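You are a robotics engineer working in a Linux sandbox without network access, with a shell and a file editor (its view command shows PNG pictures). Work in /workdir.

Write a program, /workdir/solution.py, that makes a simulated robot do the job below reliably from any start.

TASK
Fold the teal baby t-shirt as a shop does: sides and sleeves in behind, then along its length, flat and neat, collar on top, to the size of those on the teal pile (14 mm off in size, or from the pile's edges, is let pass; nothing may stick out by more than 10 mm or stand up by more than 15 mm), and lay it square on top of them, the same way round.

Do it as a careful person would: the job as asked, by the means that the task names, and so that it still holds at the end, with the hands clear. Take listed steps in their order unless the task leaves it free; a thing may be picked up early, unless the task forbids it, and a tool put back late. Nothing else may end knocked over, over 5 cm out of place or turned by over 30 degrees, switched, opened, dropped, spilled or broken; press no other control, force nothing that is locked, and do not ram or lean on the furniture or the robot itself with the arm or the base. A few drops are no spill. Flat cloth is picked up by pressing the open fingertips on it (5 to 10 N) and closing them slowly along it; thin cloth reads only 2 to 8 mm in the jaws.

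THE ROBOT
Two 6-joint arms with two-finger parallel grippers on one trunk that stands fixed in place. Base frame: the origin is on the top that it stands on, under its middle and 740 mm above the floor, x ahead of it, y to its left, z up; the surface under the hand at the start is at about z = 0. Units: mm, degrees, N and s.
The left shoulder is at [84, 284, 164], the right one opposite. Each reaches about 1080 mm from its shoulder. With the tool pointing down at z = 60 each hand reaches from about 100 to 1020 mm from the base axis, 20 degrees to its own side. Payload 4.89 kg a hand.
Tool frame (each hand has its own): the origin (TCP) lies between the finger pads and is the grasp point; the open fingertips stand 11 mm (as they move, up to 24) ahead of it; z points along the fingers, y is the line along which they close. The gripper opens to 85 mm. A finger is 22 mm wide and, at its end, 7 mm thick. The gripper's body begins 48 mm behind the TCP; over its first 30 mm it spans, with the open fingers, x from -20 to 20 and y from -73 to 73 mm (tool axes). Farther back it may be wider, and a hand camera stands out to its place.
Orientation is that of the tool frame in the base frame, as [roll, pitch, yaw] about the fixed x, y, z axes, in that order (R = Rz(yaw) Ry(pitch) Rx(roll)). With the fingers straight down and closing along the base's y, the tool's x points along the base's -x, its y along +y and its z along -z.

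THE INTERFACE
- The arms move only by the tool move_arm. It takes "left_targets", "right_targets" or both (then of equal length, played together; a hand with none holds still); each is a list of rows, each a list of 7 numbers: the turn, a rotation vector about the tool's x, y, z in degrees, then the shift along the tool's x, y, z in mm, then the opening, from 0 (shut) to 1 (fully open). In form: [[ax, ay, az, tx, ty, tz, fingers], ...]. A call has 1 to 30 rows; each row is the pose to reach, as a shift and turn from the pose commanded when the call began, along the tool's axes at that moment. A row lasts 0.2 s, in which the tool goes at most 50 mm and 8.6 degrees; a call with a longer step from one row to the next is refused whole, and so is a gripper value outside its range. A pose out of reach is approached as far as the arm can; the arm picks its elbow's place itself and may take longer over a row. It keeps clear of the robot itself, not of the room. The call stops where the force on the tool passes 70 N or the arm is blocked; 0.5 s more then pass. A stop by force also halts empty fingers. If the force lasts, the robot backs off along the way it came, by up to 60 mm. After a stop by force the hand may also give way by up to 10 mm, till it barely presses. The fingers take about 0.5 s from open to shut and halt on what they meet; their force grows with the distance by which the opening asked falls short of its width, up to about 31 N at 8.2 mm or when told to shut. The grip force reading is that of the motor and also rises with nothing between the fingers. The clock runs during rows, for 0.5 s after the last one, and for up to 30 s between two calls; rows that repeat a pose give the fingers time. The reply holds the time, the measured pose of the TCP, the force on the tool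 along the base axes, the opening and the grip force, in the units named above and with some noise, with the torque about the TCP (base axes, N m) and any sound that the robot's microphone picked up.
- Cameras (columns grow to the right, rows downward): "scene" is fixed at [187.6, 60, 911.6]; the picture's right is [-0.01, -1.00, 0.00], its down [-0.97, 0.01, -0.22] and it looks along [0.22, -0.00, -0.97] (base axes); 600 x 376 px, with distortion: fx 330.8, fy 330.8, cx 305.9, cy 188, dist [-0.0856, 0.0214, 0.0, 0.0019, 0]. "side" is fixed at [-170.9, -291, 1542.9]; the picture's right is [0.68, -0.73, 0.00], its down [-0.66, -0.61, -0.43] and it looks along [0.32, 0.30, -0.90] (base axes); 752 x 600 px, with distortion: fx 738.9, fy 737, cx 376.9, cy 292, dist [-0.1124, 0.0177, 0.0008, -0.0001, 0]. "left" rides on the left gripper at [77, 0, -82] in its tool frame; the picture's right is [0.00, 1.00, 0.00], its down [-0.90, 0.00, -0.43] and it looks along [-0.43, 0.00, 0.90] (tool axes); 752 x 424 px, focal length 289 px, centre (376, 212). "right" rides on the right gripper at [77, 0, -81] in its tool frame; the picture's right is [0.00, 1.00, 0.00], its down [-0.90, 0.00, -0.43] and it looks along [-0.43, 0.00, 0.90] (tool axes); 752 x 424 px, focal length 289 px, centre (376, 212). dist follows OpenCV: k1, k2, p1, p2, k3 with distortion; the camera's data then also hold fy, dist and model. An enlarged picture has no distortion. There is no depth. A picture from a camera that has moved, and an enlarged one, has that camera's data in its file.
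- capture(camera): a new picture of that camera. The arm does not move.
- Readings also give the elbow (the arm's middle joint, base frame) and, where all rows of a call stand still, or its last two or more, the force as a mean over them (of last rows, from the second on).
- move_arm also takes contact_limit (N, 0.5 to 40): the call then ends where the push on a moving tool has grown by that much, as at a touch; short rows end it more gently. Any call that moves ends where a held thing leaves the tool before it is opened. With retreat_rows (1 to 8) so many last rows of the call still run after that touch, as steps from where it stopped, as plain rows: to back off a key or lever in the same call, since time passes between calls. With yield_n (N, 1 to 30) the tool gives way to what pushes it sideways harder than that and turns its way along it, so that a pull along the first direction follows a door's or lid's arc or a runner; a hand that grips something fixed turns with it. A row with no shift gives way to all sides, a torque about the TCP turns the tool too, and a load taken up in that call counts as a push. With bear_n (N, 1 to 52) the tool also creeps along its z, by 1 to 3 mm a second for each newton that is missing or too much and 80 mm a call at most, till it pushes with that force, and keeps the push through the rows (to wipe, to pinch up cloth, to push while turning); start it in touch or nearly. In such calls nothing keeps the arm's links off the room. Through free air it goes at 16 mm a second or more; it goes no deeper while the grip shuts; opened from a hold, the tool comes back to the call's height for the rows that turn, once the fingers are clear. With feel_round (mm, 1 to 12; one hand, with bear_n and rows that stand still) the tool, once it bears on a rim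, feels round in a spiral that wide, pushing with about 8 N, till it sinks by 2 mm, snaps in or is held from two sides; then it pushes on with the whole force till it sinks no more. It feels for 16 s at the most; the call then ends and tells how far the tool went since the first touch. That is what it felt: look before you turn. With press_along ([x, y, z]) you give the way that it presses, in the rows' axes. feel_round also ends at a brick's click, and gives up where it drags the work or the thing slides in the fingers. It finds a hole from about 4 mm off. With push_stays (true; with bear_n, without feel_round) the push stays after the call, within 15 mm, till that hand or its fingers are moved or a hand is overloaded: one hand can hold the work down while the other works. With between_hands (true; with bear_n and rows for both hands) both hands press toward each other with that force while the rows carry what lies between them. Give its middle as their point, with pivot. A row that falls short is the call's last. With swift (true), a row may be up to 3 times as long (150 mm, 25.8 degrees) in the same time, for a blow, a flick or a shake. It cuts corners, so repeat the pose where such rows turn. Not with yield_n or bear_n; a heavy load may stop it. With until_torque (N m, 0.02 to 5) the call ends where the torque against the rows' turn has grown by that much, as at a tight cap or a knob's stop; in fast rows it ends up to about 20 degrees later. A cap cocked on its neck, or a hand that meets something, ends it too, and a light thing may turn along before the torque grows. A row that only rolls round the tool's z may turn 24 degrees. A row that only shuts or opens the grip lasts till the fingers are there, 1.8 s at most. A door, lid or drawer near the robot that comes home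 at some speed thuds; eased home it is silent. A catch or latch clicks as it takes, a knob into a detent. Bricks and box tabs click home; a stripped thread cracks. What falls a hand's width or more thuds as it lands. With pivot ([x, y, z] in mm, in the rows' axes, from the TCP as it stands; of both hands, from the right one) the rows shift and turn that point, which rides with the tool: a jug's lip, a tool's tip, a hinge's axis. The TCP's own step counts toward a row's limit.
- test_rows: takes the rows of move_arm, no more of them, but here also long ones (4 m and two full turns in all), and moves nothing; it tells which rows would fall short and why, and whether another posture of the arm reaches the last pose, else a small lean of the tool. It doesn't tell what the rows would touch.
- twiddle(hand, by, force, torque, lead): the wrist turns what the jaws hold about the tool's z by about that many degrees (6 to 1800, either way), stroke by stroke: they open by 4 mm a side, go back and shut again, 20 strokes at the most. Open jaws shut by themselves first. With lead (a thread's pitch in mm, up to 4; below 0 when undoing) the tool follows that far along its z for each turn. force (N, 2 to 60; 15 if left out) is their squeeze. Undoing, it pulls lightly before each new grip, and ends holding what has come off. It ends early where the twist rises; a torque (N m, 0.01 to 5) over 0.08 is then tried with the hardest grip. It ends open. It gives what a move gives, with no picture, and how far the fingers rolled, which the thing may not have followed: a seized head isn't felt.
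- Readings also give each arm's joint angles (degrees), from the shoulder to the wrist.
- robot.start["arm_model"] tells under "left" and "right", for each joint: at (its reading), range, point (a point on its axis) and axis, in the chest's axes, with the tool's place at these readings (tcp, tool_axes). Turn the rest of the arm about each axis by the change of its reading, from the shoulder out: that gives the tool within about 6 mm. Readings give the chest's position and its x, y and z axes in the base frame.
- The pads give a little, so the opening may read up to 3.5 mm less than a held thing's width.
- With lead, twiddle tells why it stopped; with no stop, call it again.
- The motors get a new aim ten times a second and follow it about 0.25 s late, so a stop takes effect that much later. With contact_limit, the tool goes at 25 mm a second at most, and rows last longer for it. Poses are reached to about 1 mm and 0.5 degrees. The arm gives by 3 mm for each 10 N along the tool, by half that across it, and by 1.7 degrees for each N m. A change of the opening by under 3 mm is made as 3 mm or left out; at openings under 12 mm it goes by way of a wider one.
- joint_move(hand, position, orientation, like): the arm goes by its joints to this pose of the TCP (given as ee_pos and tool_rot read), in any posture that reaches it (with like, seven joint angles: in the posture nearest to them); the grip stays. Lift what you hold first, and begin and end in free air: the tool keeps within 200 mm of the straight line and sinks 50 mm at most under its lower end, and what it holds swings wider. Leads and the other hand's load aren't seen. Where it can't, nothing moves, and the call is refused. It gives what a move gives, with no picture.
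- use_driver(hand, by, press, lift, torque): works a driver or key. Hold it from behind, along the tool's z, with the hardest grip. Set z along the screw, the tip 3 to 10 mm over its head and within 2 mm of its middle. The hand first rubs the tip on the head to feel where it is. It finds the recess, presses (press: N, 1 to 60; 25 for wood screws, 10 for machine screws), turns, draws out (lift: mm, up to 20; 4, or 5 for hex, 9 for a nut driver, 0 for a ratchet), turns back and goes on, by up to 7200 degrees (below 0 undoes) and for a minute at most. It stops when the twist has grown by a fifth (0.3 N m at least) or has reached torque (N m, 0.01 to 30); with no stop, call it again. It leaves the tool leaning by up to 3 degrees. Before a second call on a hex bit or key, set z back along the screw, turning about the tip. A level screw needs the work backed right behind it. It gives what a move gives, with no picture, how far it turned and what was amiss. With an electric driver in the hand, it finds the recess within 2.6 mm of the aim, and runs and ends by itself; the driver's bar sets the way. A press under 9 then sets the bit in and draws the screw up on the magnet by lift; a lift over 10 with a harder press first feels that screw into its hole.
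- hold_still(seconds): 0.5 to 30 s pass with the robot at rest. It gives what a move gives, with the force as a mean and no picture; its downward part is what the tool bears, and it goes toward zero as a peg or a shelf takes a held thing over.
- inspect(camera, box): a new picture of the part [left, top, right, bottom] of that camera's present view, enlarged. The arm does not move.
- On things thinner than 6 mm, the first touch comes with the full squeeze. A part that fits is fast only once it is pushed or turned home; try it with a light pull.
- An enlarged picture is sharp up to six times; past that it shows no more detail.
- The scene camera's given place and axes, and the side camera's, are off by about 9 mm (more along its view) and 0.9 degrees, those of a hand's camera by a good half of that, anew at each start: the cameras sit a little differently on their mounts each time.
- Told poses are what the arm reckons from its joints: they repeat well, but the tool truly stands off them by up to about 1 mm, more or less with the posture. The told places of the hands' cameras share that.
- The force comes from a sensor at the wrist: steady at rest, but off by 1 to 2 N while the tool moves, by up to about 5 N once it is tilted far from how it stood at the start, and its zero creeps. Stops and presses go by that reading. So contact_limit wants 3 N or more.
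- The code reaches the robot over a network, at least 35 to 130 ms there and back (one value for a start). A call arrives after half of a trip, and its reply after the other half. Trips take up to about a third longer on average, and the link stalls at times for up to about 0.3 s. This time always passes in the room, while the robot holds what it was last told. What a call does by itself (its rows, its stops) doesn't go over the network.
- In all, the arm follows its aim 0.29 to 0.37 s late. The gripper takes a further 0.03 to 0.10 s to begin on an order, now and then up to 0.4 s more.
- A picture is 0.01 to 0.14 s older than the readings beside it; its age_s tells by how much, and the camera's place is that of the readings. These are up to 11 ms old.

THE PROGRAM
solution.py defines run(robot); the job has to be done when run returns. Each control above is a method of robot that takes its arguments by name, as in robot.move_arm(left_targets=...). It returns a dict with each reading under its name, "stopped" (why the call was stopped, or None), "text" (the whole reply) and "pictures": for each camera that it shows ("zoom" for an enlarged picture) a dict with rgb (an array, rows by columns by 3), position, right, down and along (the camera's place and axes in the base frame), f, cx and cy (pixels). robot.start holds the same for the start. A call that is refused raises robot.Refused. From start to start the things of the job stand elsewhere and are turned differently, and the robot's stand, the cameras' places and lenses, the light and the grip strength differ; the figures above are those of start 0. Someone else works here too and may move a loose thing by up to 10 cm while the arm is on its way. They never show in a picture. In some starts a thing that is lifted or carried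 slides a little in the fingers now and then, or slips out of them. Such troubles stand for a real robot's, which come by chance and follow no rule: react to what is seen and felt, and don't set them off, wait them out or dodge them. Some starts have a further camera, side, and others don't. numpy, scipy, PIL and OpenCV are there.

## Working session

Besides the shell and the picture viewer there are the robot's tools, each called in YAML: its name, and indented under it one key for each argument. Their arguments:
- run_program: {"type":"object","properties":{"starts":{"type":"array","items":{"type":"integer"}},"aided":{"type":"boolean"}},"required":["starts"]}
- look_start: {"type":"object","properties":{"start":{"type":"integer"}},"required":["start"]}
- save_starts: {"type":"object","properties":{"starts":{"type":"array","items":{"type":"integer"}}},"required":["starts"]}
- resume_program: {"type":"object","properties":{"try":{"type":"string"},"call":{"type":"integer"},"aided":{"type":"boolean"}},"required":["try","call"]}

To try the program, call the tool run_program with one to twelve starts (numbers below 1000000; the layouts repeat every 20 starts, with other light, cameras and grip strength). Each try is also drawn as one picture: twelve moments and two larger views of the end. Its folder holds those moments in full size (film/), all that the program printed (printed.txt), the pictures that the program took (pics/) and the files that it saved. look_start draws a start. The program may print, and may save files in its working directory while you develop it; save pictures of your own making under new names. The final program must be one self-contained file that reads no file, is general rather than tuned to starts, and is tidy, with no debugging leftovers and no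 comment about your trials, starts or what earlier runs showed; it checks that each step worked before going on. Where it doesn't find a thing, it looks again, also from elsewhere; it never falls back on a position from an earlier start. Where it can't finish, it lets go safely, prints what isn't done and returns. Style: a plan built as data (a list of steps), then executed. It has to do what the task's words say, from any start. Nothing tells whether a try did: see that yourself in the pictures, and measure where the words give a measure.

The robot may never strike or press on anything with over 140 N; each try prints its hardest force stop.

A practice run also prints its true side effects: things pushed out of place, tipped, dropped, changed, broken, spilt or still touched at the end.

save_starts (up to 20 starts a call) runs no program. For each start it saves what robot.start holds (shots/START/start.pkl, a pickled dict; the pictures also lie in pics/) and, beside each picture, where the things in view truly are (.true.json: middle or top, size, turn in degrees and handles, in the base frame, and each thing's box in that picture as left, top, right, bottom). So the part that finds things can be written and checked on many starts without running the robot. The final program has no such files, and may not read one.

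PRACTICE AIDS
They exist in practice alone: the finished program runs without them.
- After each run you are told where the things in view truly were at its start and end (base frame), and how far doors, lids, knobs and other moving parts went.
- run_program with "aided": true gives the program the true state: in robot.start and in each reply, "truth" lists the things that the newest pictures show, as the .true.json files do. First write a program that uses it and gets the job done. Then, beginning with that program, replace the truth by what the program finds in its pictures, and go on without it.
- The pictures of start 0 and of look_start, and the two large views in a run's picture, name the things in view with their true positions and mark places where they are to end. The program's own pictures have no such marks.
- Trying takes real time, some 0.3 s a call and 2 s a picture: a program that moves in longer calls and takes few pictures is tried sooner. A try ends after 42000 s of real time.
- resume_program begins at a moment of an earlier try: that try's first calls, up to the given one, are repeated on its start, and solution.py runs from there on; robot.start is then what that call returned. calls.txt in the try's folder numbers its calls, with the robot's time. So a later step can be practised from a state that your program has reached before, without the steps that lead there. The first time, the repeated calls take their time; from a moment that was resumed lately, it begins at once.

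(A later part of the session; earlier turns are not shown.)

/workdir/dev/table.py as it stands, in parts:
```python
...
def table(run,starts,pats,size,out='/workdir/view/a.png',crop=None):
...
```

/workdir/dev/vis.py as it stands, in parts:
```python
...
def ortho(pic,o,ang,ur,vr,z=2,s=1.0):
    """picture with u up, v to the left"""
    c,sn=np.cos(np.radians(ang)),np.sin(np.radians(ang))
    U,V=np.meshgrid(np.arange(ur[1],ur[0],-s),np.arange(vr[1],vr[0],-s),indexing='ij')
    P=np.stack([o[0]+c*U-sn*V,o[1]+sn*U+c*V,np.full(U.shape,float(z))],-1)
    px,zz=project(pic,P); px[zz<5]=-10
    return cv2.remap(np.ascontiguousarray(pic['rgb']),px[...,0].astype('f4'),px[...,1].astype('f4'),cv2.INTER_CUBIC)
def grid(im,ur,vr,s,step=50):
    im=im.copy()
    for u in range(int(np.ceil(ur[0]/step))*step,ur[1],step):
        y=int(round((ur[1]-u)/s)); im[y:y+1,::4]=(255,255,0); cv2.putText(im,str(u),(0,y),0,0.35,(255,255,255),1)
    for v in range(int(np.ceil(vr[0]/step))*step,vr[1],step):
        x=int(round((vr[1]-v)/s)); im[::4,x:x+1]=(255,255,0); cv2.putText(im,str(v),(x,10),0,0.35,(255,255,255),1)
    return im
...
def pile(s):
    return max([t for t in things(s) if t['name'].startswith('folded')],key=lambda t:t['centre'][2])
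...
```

```bash
cd /workdir/dev; cat kin.py; echo -----; cat search1.py; echo ----; cat search4.py; echo ----; cat piles.py; echo; cat keys.py; echo ----; cat table.py; cat logs.py; cat mont.py; ls ../shots; ls ../shots/0 ../shots/0/pics; ls ../runs/007_start15 ../runs/007_start15/*/
```

```text
import numpy as np
from scipy.spatial.transform import Rotation as Rot
from vis import start
from lib0 import down, unit
M=start(0)['arm_model']
def rod(a,t):
    K=np.array([[0,-a[2],a[1]],[a[2],0,-a[0]],[-a[1],a[0],0]]); return np.eye(3)+np.sin(t)*K+(1-np.cos(t))*K@K
class Arm:
    def __init__(s,h):
        m=M[h]; s.h=h; idx=[0,1,3,4,5,6]
        s.at=np.array(m['at'])[idx]; s.pt=np.array(m['point'])[idx]+[0,0,164]; s.ax=np.array([unit(m['axis'][i]) for i in idx]); s.rng=np.array(m['range'])[idx]
        s.tcp=np.array(m['tcp'])+[0,0,164]; s.R=np.array(m['tool_axes']).T
    def fk(s,q):
        R=np.eye(3); t=np.zeros(3); P=[];A=[]
        for i in range(6):
            P.append(R@s.pt[i]+t); A.append(R@s.ax[i])
            r=rod(s.ax[i],np.radians(q[i]-s.at[i])); t=t+R@(s.pt[i]-r@s.pt[i]); R=R@r
        return R@s.tcp+t,R@s.R,np.array(P),np.array(A)
    def ik(s,p,R,q=None):
        q=s.at.copy() if q is None else q.copy()
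        for it in range(80):
            p0,R0,P,A=s.fk(q)
            e=np.r_[(p-p0)/300,Rot.from_matrix(R@R0.T).as_rotvec()]
            n=np.linalg.norm(e)
            if n<1e-3: return q,True
            if n>0.3: e*=0.3/n
            J=np.vstack([np.cross(A,p0-P).T/300,A.T])
            q=np.clip(q+np.degrees(J.T@np.linalg.solve(J@J.T+1e-4*np.eye(6),e)),s.rng[:,0],s.rng[:,1])
        return q,False
    def caps(s,q):
        p,R,P,A=s.fk(q); z=R[:,2]
        sgn=np.sign((P[1]-P[0])@A[1]); o=A[1]*sgn   # toward the shoulder's offset
        el2=P[2]+o*138
        return dict(base=(P[0]*[1,1,0],P[0]+[0,0,20],70),shoulder=(P[0],P[1]+o*30,62),upper=(P[1],el2,52),elbow=(el2+o*20,P[2],60),fore=(P[2],P[3],42),
          w1=(P[3]-o*15,P[4],42),w2=(P[4]-unit(P[5]-P[4])*25,P[4]+(P[5]-P[4])@A[4]*A[4],42),
          w3=(P[5]-z*130,P[5]+z*0,42),grip=(P[5],p-z*85,40),fing=(p-z*60,p+z*15,14),
          kn=(p-z*65+R[:,1]*35,p-z*65-R[:,1]*35,22),cam=(p-z*95+R[:,0]*40,p-z*90+R[:,0]*80,25))
def segd(a,b,c,d):
    t=np.linspace(0,1,15)[:,None]; X=a+(b-a)*t; e=d-c
    s=np.clip((X-c)@e/(e@e+1e-9),0,1)[:,None]
    return np.linalg.norm(X-c-s*e,axis=1).min()
ARM={h:Arm(h) for h in ('left','right')}
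POLE=(np.array([-20,0,0.]),np.array([-20,0,900.]),25); CH=(np.array([-30,0,150.]),np.array([50,0,150.]),32)
def clear(poses,q0=None):
    Q={};C={}
    for h,(p,R) in poses.items():
        q,ok=ARM[h].ik(np.asarray(p,float),R,None if q0 is None else q0[h])
        if not ok: return (-999,h+' unreachable'),None
        Q[h]=q; C[h]=ARM[h].caps(q)
    res=[]
    if len(C)==2:
        for a,x in C['left'].items():
            for b,y in C['right'].items(): res.append((segd(x[0],x[1],y[0],y[1])-x[2]-y[2],f'L{a}-R{b}'))
    for h in C:
        for a,x in C[h].items():
            for nm,y in (('pole',POLE),('chest',CH)): res.append((segd(x[0],x[1],y[0],y[1])-x[2]-y[2],f'{h[0]}{a}-{nm}'))
        for a in ('w2','w3','grip','fing','kn','cam'):
            for b in ('base','shoulder','upper'):
                x,y=C[h][a],C[h][b]; res.append((segd(x[0],x[1],y[0],y[1])-x[2]-y[2],f'{h[0]}{a}-{b}'))
        for a in ('grip','kn','cam'):
            x,y=C[h][a],C[h]['fore']; res.append((segd(x[0],x[1],y[0],y[1])-x[2]-y[2],f'{h[0]}{a}-fore'))
    m=min(res); return (round(m[0]),m[1]),Q
if __name__=='__main__':
    for h in ARM:
        p,R,P,A=ARM[h].fk(ARM[h].at); print(np.round(P),np.round(p))
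    print(ARM['left'].fk([13.6,6.2,138.2,144.7,89.9,9.3])[0])
    for hem,ang in (((201,84),7),((160,60),0),((113,50),-4),((150,25),24),((197,148),-23),((128,128),-22),((61,135),8),((73,57),9)):
        u=np.array([np.cos(np.radians(ang)),np.sin(np.radians(ang)),0]); v=np.array([-u[1],u[0],0]); W=lambda a,b,z:np.r_[hem,0]+u*a+v*b+[0,0,z]
        print(hem,ang)
        for far,near in (('left','right'),('right','left')):
          for sd in (1,-1):
            out=[]
            for (a,b,z,b2,z2) in ((250,205,25,130,25),(250,82,140,82,70),(250,-40,35,35,35)):
                out.append(clear({far:(W(a,sd*b,z),down(ang)),near:(W(15,sd*b2,z2),down(ang))})[0])
            print('   far',far,'side',sd,out)
-----
from kin import *
from lib0 import Frame, tip
import itertools,sys
from functools import lru_cache
def solo(h,p,R,wall=600):
    q0=ARM[h].at.copy()
    # seed the wrist roll
    hd=np.degrees(np.arctan2(p[1]-ARM[h].pt[0][1],p[0]-60)); phi=np.degrees(np.arctan2(-R[1,0],-R[0,0]))
    q0[0]=(-hd-18) if h=='left' else hd-18
    q0[5]=((q0[0]+phi if h=='left' else q0[0]-phi)+180)%360-180
    c,Q=clear({h:(p,R)},{h:q0})
    if Q is None: return c,None
    C=ARM[h].caps(Q[h]); res=[c]
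    for a,x in C.items():
        for e in x[:2]:
            res.append((round(wall-e[0]-x[2]),h[0]+a+'-wall')); res.append((round(550-e[1]-x[2]),h[0]+a+'-lwall'))
            if a not in('fing','base'): res.append((round(e[2]-x[2])+15,h[0]+a+'-table'))
            res.append((round(np.hypot(max(0,wall-160-e[0]),max(0,535-e[2]))-x[2]),h[0]+a+'-shelf'))
    res.append((round(175-abs(Q[h][5]))*3,h[0]+'q7'))
    return min(res),C
def pair(Cl,Cr):
    return min((round(segd(x[0],x[1],y[0],y[1])-x[2]-y[2]),f'L{a}-R{b}') for a,x in Cl.items() for b,y in Cr.items() if not (a=='base' and b=='base'))
def best(seqs):
    """seqs: two lists of (point, phi, lean, leandir); try both hand assignments and flips"""
    out=[]
    for hands in (('left','right'),('right','left')):
        opts=[]
        for h,sq in zip(hands,seqs):
            o=[]
            for fl in (0,180):
                r=[solo(h,*tip(p,down(phi+fl,ln,ld),20)[:2]) for p,phi,ln,ld in sq]
                m=min(x[0] for x in r)
                if m[0]>0: o.append((fl,m,[x[1] for x in r]))
            opts.append(o)
        for a,b in itertools.product(*opts):
            m=min([a[1],b[1]]+[pair(*((x,y) if hands[0]=='left' else (y,x))) for x,y in zip(a[2],b[2])])
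            out.append((m,hands[0][0],a[0],b[0]))
    return max(out) if out else ((-99,''),)
if __name__=='__main__':
  for ang,cs in ((0,[(340,30),(360,60),(360,0)]),(30,[(330,60),(360,60),(330,100)]),(-30,[(330,60),(360,60),(330,100)]),(60,[(310,60),(330,100),(340,60)]),(90,[(300,100),(320,70)]),(-60,[(310,100),(330,60)]),(-90,[(300,100),(320,140)])):
    for c in cs:
        W=Frame(Frame(c,ang)(-178,0),ang); r=[]
        for sd in (1,-1):
            ld=ang+sd*90
            r.append(best([[(W(262,sd*200,0),ang+sd*28,0,ld),(W(262,sd*84,90),ang+sd*10,25,ld),(W(262,-sd*25,10),ang,50,ld)],[(W(12,sd*125,0),ang,0,ld),(W(12,sd*84,30),ang,25,ld),(W(12,sd*45,10),ang,50,ld)]]))
        print(ang,c,r,flush=True)
----
from search1 import *
from vis import frame,pile,things
from search3 import both
def wall(s):
    t=[x for x in things(s) if x['name']=='parcel tape']
    return t[0]['centre'][0]+83 if t else 650
if __name__=='__main__':
  W=Frame((175,70),0)
  for h in ('left','right'):
    for fl in (0,180):
        print(h,fl,'pick',[solo(h,*tip(W(268,-70,3),down(fl,ln,90),20)[:2],600)[0] for ln in (0,20,45,60)])
  for s in range(20):
    p=pile(s); P=Frame(p['centre'],p['yaw']+90); r=[]
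    for h,fl in (('left',0),('left',180),('right',0),('right',180)):
        r.append(min(solo(h,*tip(P(0,v,z),down(P.ang+fl,ln,P.ang-90),20)[:2],wall(s))[0] for v,z,ln in ((-80,210,0),(-30,160,35),(55,55,70),(110,70,70))))
    print(s,np.round(P.o[:2]),P.ang,wall(s),*r)
----
PILES={0: ([273.0, -330.0], -27.0), 1: ([297.0, -384.0], 19.0), 2: ([374.0, -366.0], 11.0), 3: ([366.0, -380.0], -28.0), 4: ([287.0, -335.0], -1.0), 5: ([252.0, -332.0], 9.0), 6: ([265.0, -357.0], 3.0), 7: ([314.0, -338.0], 9.0), 8: ([274.0, -328.0], 9.0), 9: ([413.0, -284.0], 26.0), 10: ([301.0, -342.0], -23.0), 11: ([189.0, -210.0], -11.0), 12: ([290.0, -345.0], -5.0), 13: ([241.0, -269.0], -11.0), 14: ([363.0, -311.0], -37.0), 15: ([303.0, -371.0], -23.0), 16: ([288.0, -249.0], 23.0), 17: ([320.0, -308.0], 29.0), 18: ([333.0, -271.0], -16.0), 19: ([334.0, -258.0], -1.0)}

KEYS={0: [187.6, 60.0, 911.6], 1: [78.2, 120.5, 910.9], 2: [99.6, 126.4, 898.3], 3: [285.2, 62.6, 918.9], 4: [116.1, 76.3, 911.0], 5: [62.6, 96.4, 860.6], 6: [134.9, 4.8, 871.4], 7: [172.7, 120.1, 874.9], 8: [113.3, 64.1, 900.5], 9: [166.5, 154.7, 896.5], 10: [61.9, 115.0, 854.3], 11: [138.3, 181.3, 916.6], 12: [207.4, 153.9, 910.7], 13: [82.3, 154.7, 895.9], 14: [18.7, 100.2, 850.6], 15: [193.8, 147.1, 909.0], 16: [191.9, 63.1, 891.5], 17: [33.2, 160.2, 838.5], 18: [172.7, 126.5, 890.8], 19: [220.6, 152.4, 902.8], 35: [267.8, 176.7, 911.7], 55: [129.7, -39.1, 891.8], 75: [179.1, 243.4, 889.3], 95: [135.0, 209.1, 894.7], 115: [311.7, 115.6, 914.9], 135: [88.6, 151.9, 866.1], 155: [144.8, 199.7, 914.5], 175: [182.0, 112.1, 936.6], 195: [232.9, 131.4, 914.8], 215: [339.4, 21.0, 946.8], 235: [171.7, 129.9, 916.8]}
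def which(robot):
    p=np.array(robot.start['pictures']['scene']['position'])
    return min(KEYS,key=lambda k:np.linalg.norm(p-KEYS[k]))
----
import cv2,glob,numpy as np
def table(run,starts,pats,size,out='/workdir/view/a.png',crop=None):
    cols=[]
    for s in starts:
        r=[]
        for p in pats:
            f=sorted(glob.glob(f'/workdir/runs/{run}_start{s}/my_*{p}.png'))
            if f:
                im=cv2.imread(f[0])
                if crop: H,W=im.shape[:2]; im=im[int(crop[1]*H):int(crop[3]*H),int(crop[0]*W):int(crop[2]*W)]
                im=cv2.resize(im,size,interpolation=cv2.INTER_AREA)
            else: im=np.zeros((size[1],size[0],3),np.uint8)
            im=(255*(im/255.)**0.75).astype(np.uint8)
            cv2.putText(im,f'{s} {p}',(3,14),0,0.45,(0,255,255),1); r.append(im)
        cols.append(np.vstack(r))
    cv2.imwrite(out,np.hstack(cols))
import re,glob
def calls(run,s):
    L=open(f'/workdir/runs/{run}_start{s}/log.txt').read().split('\n'); out=[]
    for i,l in enumerate(L):
        if l.startswith('[') and ' t=' in l:
            d=dict(tag=l[1:l.index(']')],stop=l.split('stop=')[1],t=float(l.split('t=')[1].split()[0]))
            for h,m in zip('lr',L[i+1:i+3]):
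                v=re.findall(r'\[.*?\]',m); w=re.search(r' w (\S+) g (\S+)',m)
                d[h]=dict(p=eval(v[0]),cmd=[float(x) for x in v[1][1:-1].split()],rot=eval(v[2]),F=eval(v[3]),w=float(w.group(1)),g=float(w.group(2)))
            out.append(d)
    return L[0],out
def starts(run): return sorted(int(d.split('start')[1]) for d in glob.glob(f'/workdir/runs/{run}_start*'))
import sys,cv2,numpy as np,glob,os
def mont(files,out,cols=2,w=752,h=424):
    ims=[]
    for f in files:
        im=cv2.imread(f); s=min(w/im.shape[1],h/im.shape[0]); im=cv2.resize(im,None,fx=s,fy=s,interpolation=cv2.INTER_AREA if s<1 else cv2.INTER_CUBIC)
        c=np.zeros((h,w,3),np.uint8); c[:im.shape[0],:im.shape[1]]=im[:h,:w]
        cv2.putText(c,os.path.basename(f)[:-4],(5,16),0,0.5,(0,255,255),1); ims.append(c)
    while len(ims)%cols: ims.append(np.zeros((h,w,3),np.uint8))
    cv2.imwrite(out,np.vstack([np.hstack(ims[i:i+cols]) for i in range(0,len(ims),cols)]))
if __name__=='__main__':
    out,cols,w,h=sys.argv[1],*map(int,sys.argv[2:5]); mont(sys.argv[5:],out,cols,w,h)
0
1
10
11
115
12
13
135
14
15
155
16
17
175
18
19
195
2
215
235
3
35
4
5
55
6
7
75
8
9
95
../shots/0:
pics
start.pkl

../shots/0/pics:
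000_left.json
000_left.png
000_left.true.json
000_right.json
000_right.png
000_right.true.json
000_scene.json
000_scene.png
000_scene.true.json
000_side.json
000_side.png
000_side.true.json
../runs/007_start15:
calls.txt
film
film.png
log.txt
my_01_flat_scene.pkl
my_01_flat_scene.png
my_02_Lpinch_left.pkl
my_02_Lpinch_left.png
my_03_Lpinch_right.pkl
my_03_Lpinch_right.png
my_04_Llift_left.pkl
my_04_Llift_left.png
my_05_Llift_right.pkl
my_05_Llift_right.png
my_06_Ldown_left.pkl
my_06_Ldown_left.png
my_07_Ldown_right.pkl
my_07_Ldown_right.png
my_08_Lrel_left.pkl
my_08_Lrel_left.png
my_09_Lrel_right.pkl
my_09_Lrel_right.png
my_10_half_scene.pkl
my_10_half_scene.png
my_11_Rpinch_left.pkl
my_11_Rpinch_left.png
my_12_Rpinch_right.pkl
my_12_Rpinch_right.png
my_13_Rlift_left.pkl
my_13_Rlift_left.png
my_14_Rlift_right.pkl
my_14_Rlift_right.png
my_15_Rdown_left.pkl
my_15_Rdown_left.png
my_16_Rdown_right.pkl
my_16_Rdown_right.png
my_17_Rrel_left.pkl
my_17_Rrel_left.png
my_18_Rrel_right.pkl
my_18_Rrel_right.png
my_19_strip_left.pkl
my_19_strip_left.png
my_20_strip_right.pkl
my_20_strip_right.png
my_21_strip_scene.pkl
my_21_strip_scene.png
my_22_Spinch_left.pkl
my_22_Spinch_left.png
my_23_Spinch_right.pkl
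my_23_Spinch_right.png
my_24_Slift_left.pkl
my_24_Slift_left.png
my_25_Slift_right.pkl
my_25_Slift_right.png
my_26_Sdown_left.pkl
my_26_Sdown_left.png
my_27_Sdown_right.pkl
my_27_Sdown_right.png
my_28_Srel_left.pkl
my_28_Srel_left.png
my_29_Srel_right.pkl
my_29_Srel_right.png
my_30_pack_left.pkl
my_30_pack_left.png
my_31_pack_right.pkl
my_31_pack_right.png
my_32_pack_scene.pkl
my_32_pack_scene.png
my_33_Cpinch_left.pkl
my_33_Cpinch_left.png
my_34_Cpinch_right.pkl
my_34_Cpinch_right.png
my_35_hang_left.pkl
my_35_hang_left.png
my_36_hang_right.pkl
my_36_hang_right.png
my_37_hang_scene.pkl
my_37_hang_scene.png
my_38_laid_left.pkl
my_38_laid_left.png
my_39_laid_right.pkl
my_39_laid_right.png
pics
printed.txt
solution.py

../runs/007_start15/film/:
00_0s.png
01_6s.png
02_13s.png
03_21s.png
04_21s.png
05_32s.png
06_37s.png
07_43s.png
08_50s.png
09_53s.png
10_63s.png
11_65s.png

../runs/007_start15/pics/:
000_left.json
000_left.png
000_right.json
000_right.png
000_scene.json
000_scene.png
000_side.json
000_side.png
005_scene.json
005_scene.png
010_zoom.json
010_zoom.png
011_zoom.json
011_zoom.png
013_zoom.json
013_zoom.png
014_zoom.json
014_zoom.png
016_zoom.json
016_zoom.png
017_zoom.json
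017_zoom.png
020_left.json
020_left.png
021_right.json
021_right.png
022_scene.json
022_scene.png
025_zoom.json
025_zoom.png
027_zoom.json
027_zoom.png
029_zoom.json
029_zoom.png
030_zoom.json
030_zoom.png
032_zoom.json
032_zoom.png
033_zoom.json
033_zoom.png
036_left.json
036_left.png
037_right.json
037_right.png
041_left.json
041_left.png
042_right.json
042_right.png
043_scene.json
043_scene.png
048_zoom.json
048_zoom.png
049_zoom.json
049_zoom.png
051_zoom.json
051_zoom.png
052_zoom.json
052_zoom.png
054_zoom.json
054_zoom.png
055_zoom.json
055_zoom.png
058_left.json
058_left.png
059_right.json
059_right.png
062_left.json
062_left.png
063_right.json
063_right.png
064_scene.json
064_scene.png
069_zoom.json
069_zoom.png
070_zoom.json
070_zoom.png
072_left.json
072_left.png
073_right.json
073_right.png
074_scene.json
074_scene.png
076_zoom.json
076_zoom.png
077_zoom.json
077_zoom.png
```

View /workdir/start0/pics/000_scene.png

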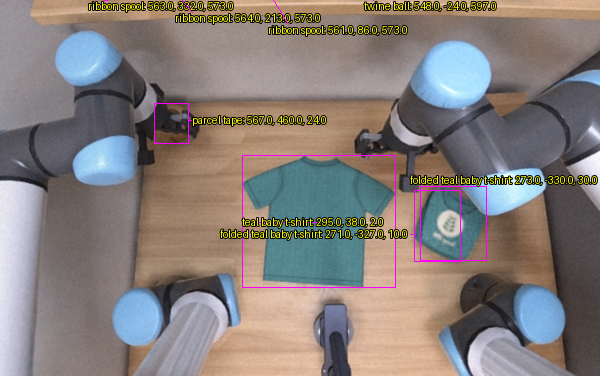

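View /workdir/start0/pics/000_side.png

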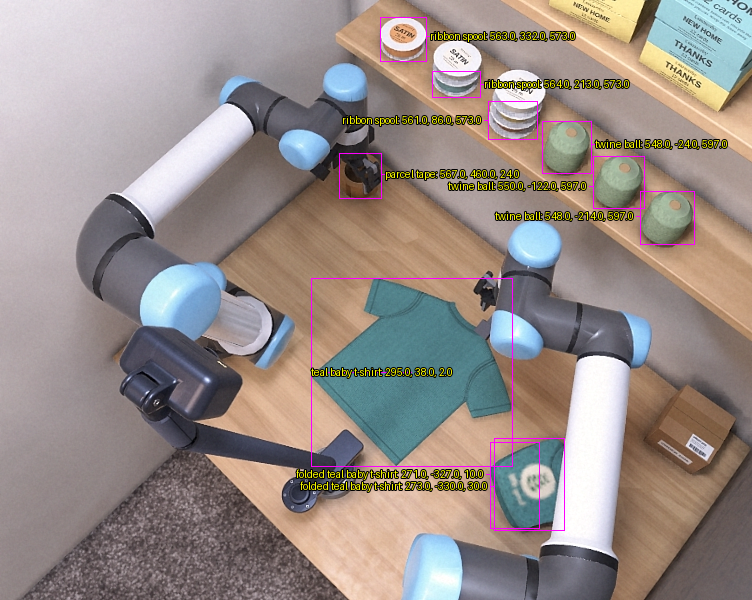

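```bash
cd /workdir/dev; python -c "
from table import *
table('007',[35,55,75,95,115,135],['strip_left','pack_left','end_left','hang_scene'],(330,300),crop=(0.2,0,0.8,1))
"
```

```text
(no output)
```

View /workdir/view/a.png

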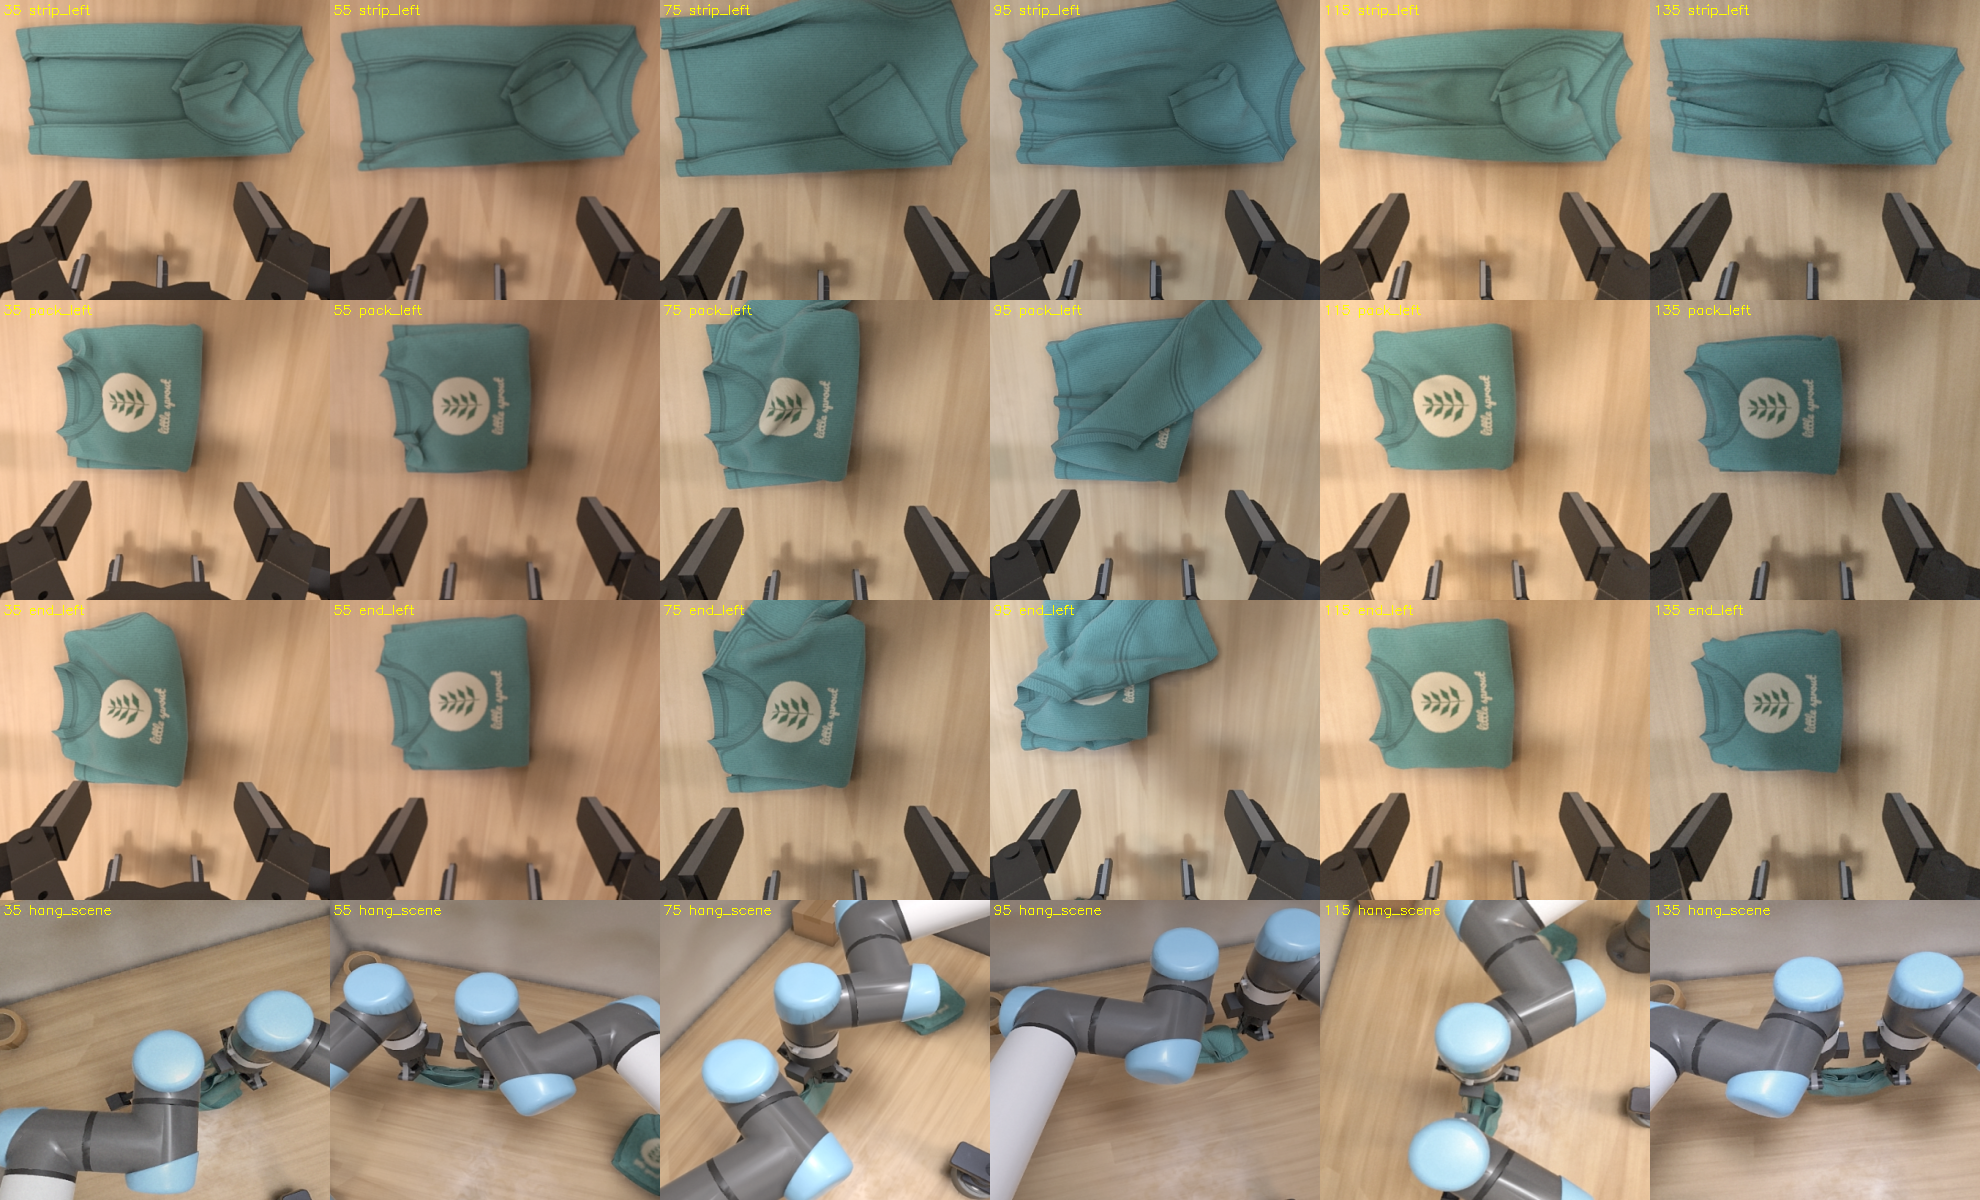

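```bash
cd /workdir/dev; ls ../runs/006_start0 | head -60; python -c "
import pickle,glob,cv2,numpy as np
from vis import *
ims=[]
for s in (0,1,2,3,4,5,6,7):
    f=glob.glob(f'/workdir/runs/006_start{s}/my_*start_right.pkl')[0]
    p=pickle.load(open(f,'rb')); t=pile(s)
    print(s,np.round(p['position']),t['centre'],t['yaw'],t['size'] if 'size' in t else t.keys())
    im=ortho(p,t['centre'],t['yaw']+90,(-120,120),(-120,120),z=40,s=0.5)
    ims.append(grid(im,(-120,120),(-120,120),0.5,40))
cv2.imwrite('/workdir/view/a.png',np.vstack([np.hstack(ims[:4]),np.hstack(ims[4:])])[:,:,::-1])
"
```

```text
calls.txt
film
film.png
log.txt
my_01_start_left.pkl
my_01_start_left.png
my_02_start_right.pkl
my_02_start_right.png
my_03_start2_right.pkl
my_03_start2_right.png
my_04_flat_left.pkl
my_04_flat_left.png
my_05_flat_right.pkl
my_05_flat_right.png
my_06_flat_scene.pkl
my_06_flat_scene.png
my_07_pre_left.pkl
my_07_pre_left.png
my_08_pre_right.pkl
my_08_pre_right.png
my_09_Ldown_left.pkl
my_09_Ldown_left.png
my_10_Ldown_right.pkl
my_10_Ldown_right.png
my_11_half_scene.pkl
my_11_half_scene.png
my_12_pre_left.pkl
my_12_pre_left.png
my_13_pre_right.pkl
my_13_pre_right.png
my_14_Rdown_left.pkl
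my_14_Rdown_left.png
my_15_Rdown_right.pkl
my_15_Rdown_right.png
my_16_strip_left.pkl
my_16_strip_left.png
my_17_strip_right.pkl
my_17_strip_right.png
my_18_strip_scene.pkl
my_18_strip_scene.png
my_19_pre_left.pkl
my_19_pre_left.png
my_20_pre_right.pkl
my_20_pre_right.png
my_21_Hdown_left.pkl
my_21_Hdown_left.png
my_22_Hdown_right.pkl
my_22_Hdown_right.png
my_23_pack_left.pkl
my_23_pack_left.png
my_24_pack_right.pkl
my_24_pack_right.png
my_25_pack_scene.pkl
my_25_pack_scene.png
my_26_Qin_right.pkl
my_26_Qin_right.png
my_27_Qshut_right.pkl
my_27_Qshut_right.png
my_28_Qshut_left.pkl
my_28_Qshut_left.png
0 [ 281. -330.  250.] [273.0, -330.0, 30.0] -117.0 [163.0, 178.0, 20.0]
1 [ 296. -384.  249.] [297.0, -384.0, 30.0] -71.0 [163.0, 178.0, 20.0]
2 [ 374. -366.  249.] [374.0, -366.0, 30.0] -79.0 [163.0, 178.0, 20.0]
3 [ 366. -380.  250.] [366.0, -380.0, 30.0] -118.0 [163.0, 178.0, 20.0]
4 [ 287. -334.  249.] [287.0, -335.0, 30.0] -91.0 [163.0, 178.0, 20.0]
5 [ 280. -332.  250.] [252.0, -332.0, 30.0] -81.0 [163.0, 178.0, 20.0]
6 [ 280. -358.  249.] [265.0, -357.0, 30.0] -87.0 [163.0, 178.0, 20.0]
7 [ 313. -337.  249.] [314.0, -338.0, 30.0] -81.0 [163.0, 178.0, 20.0]
```

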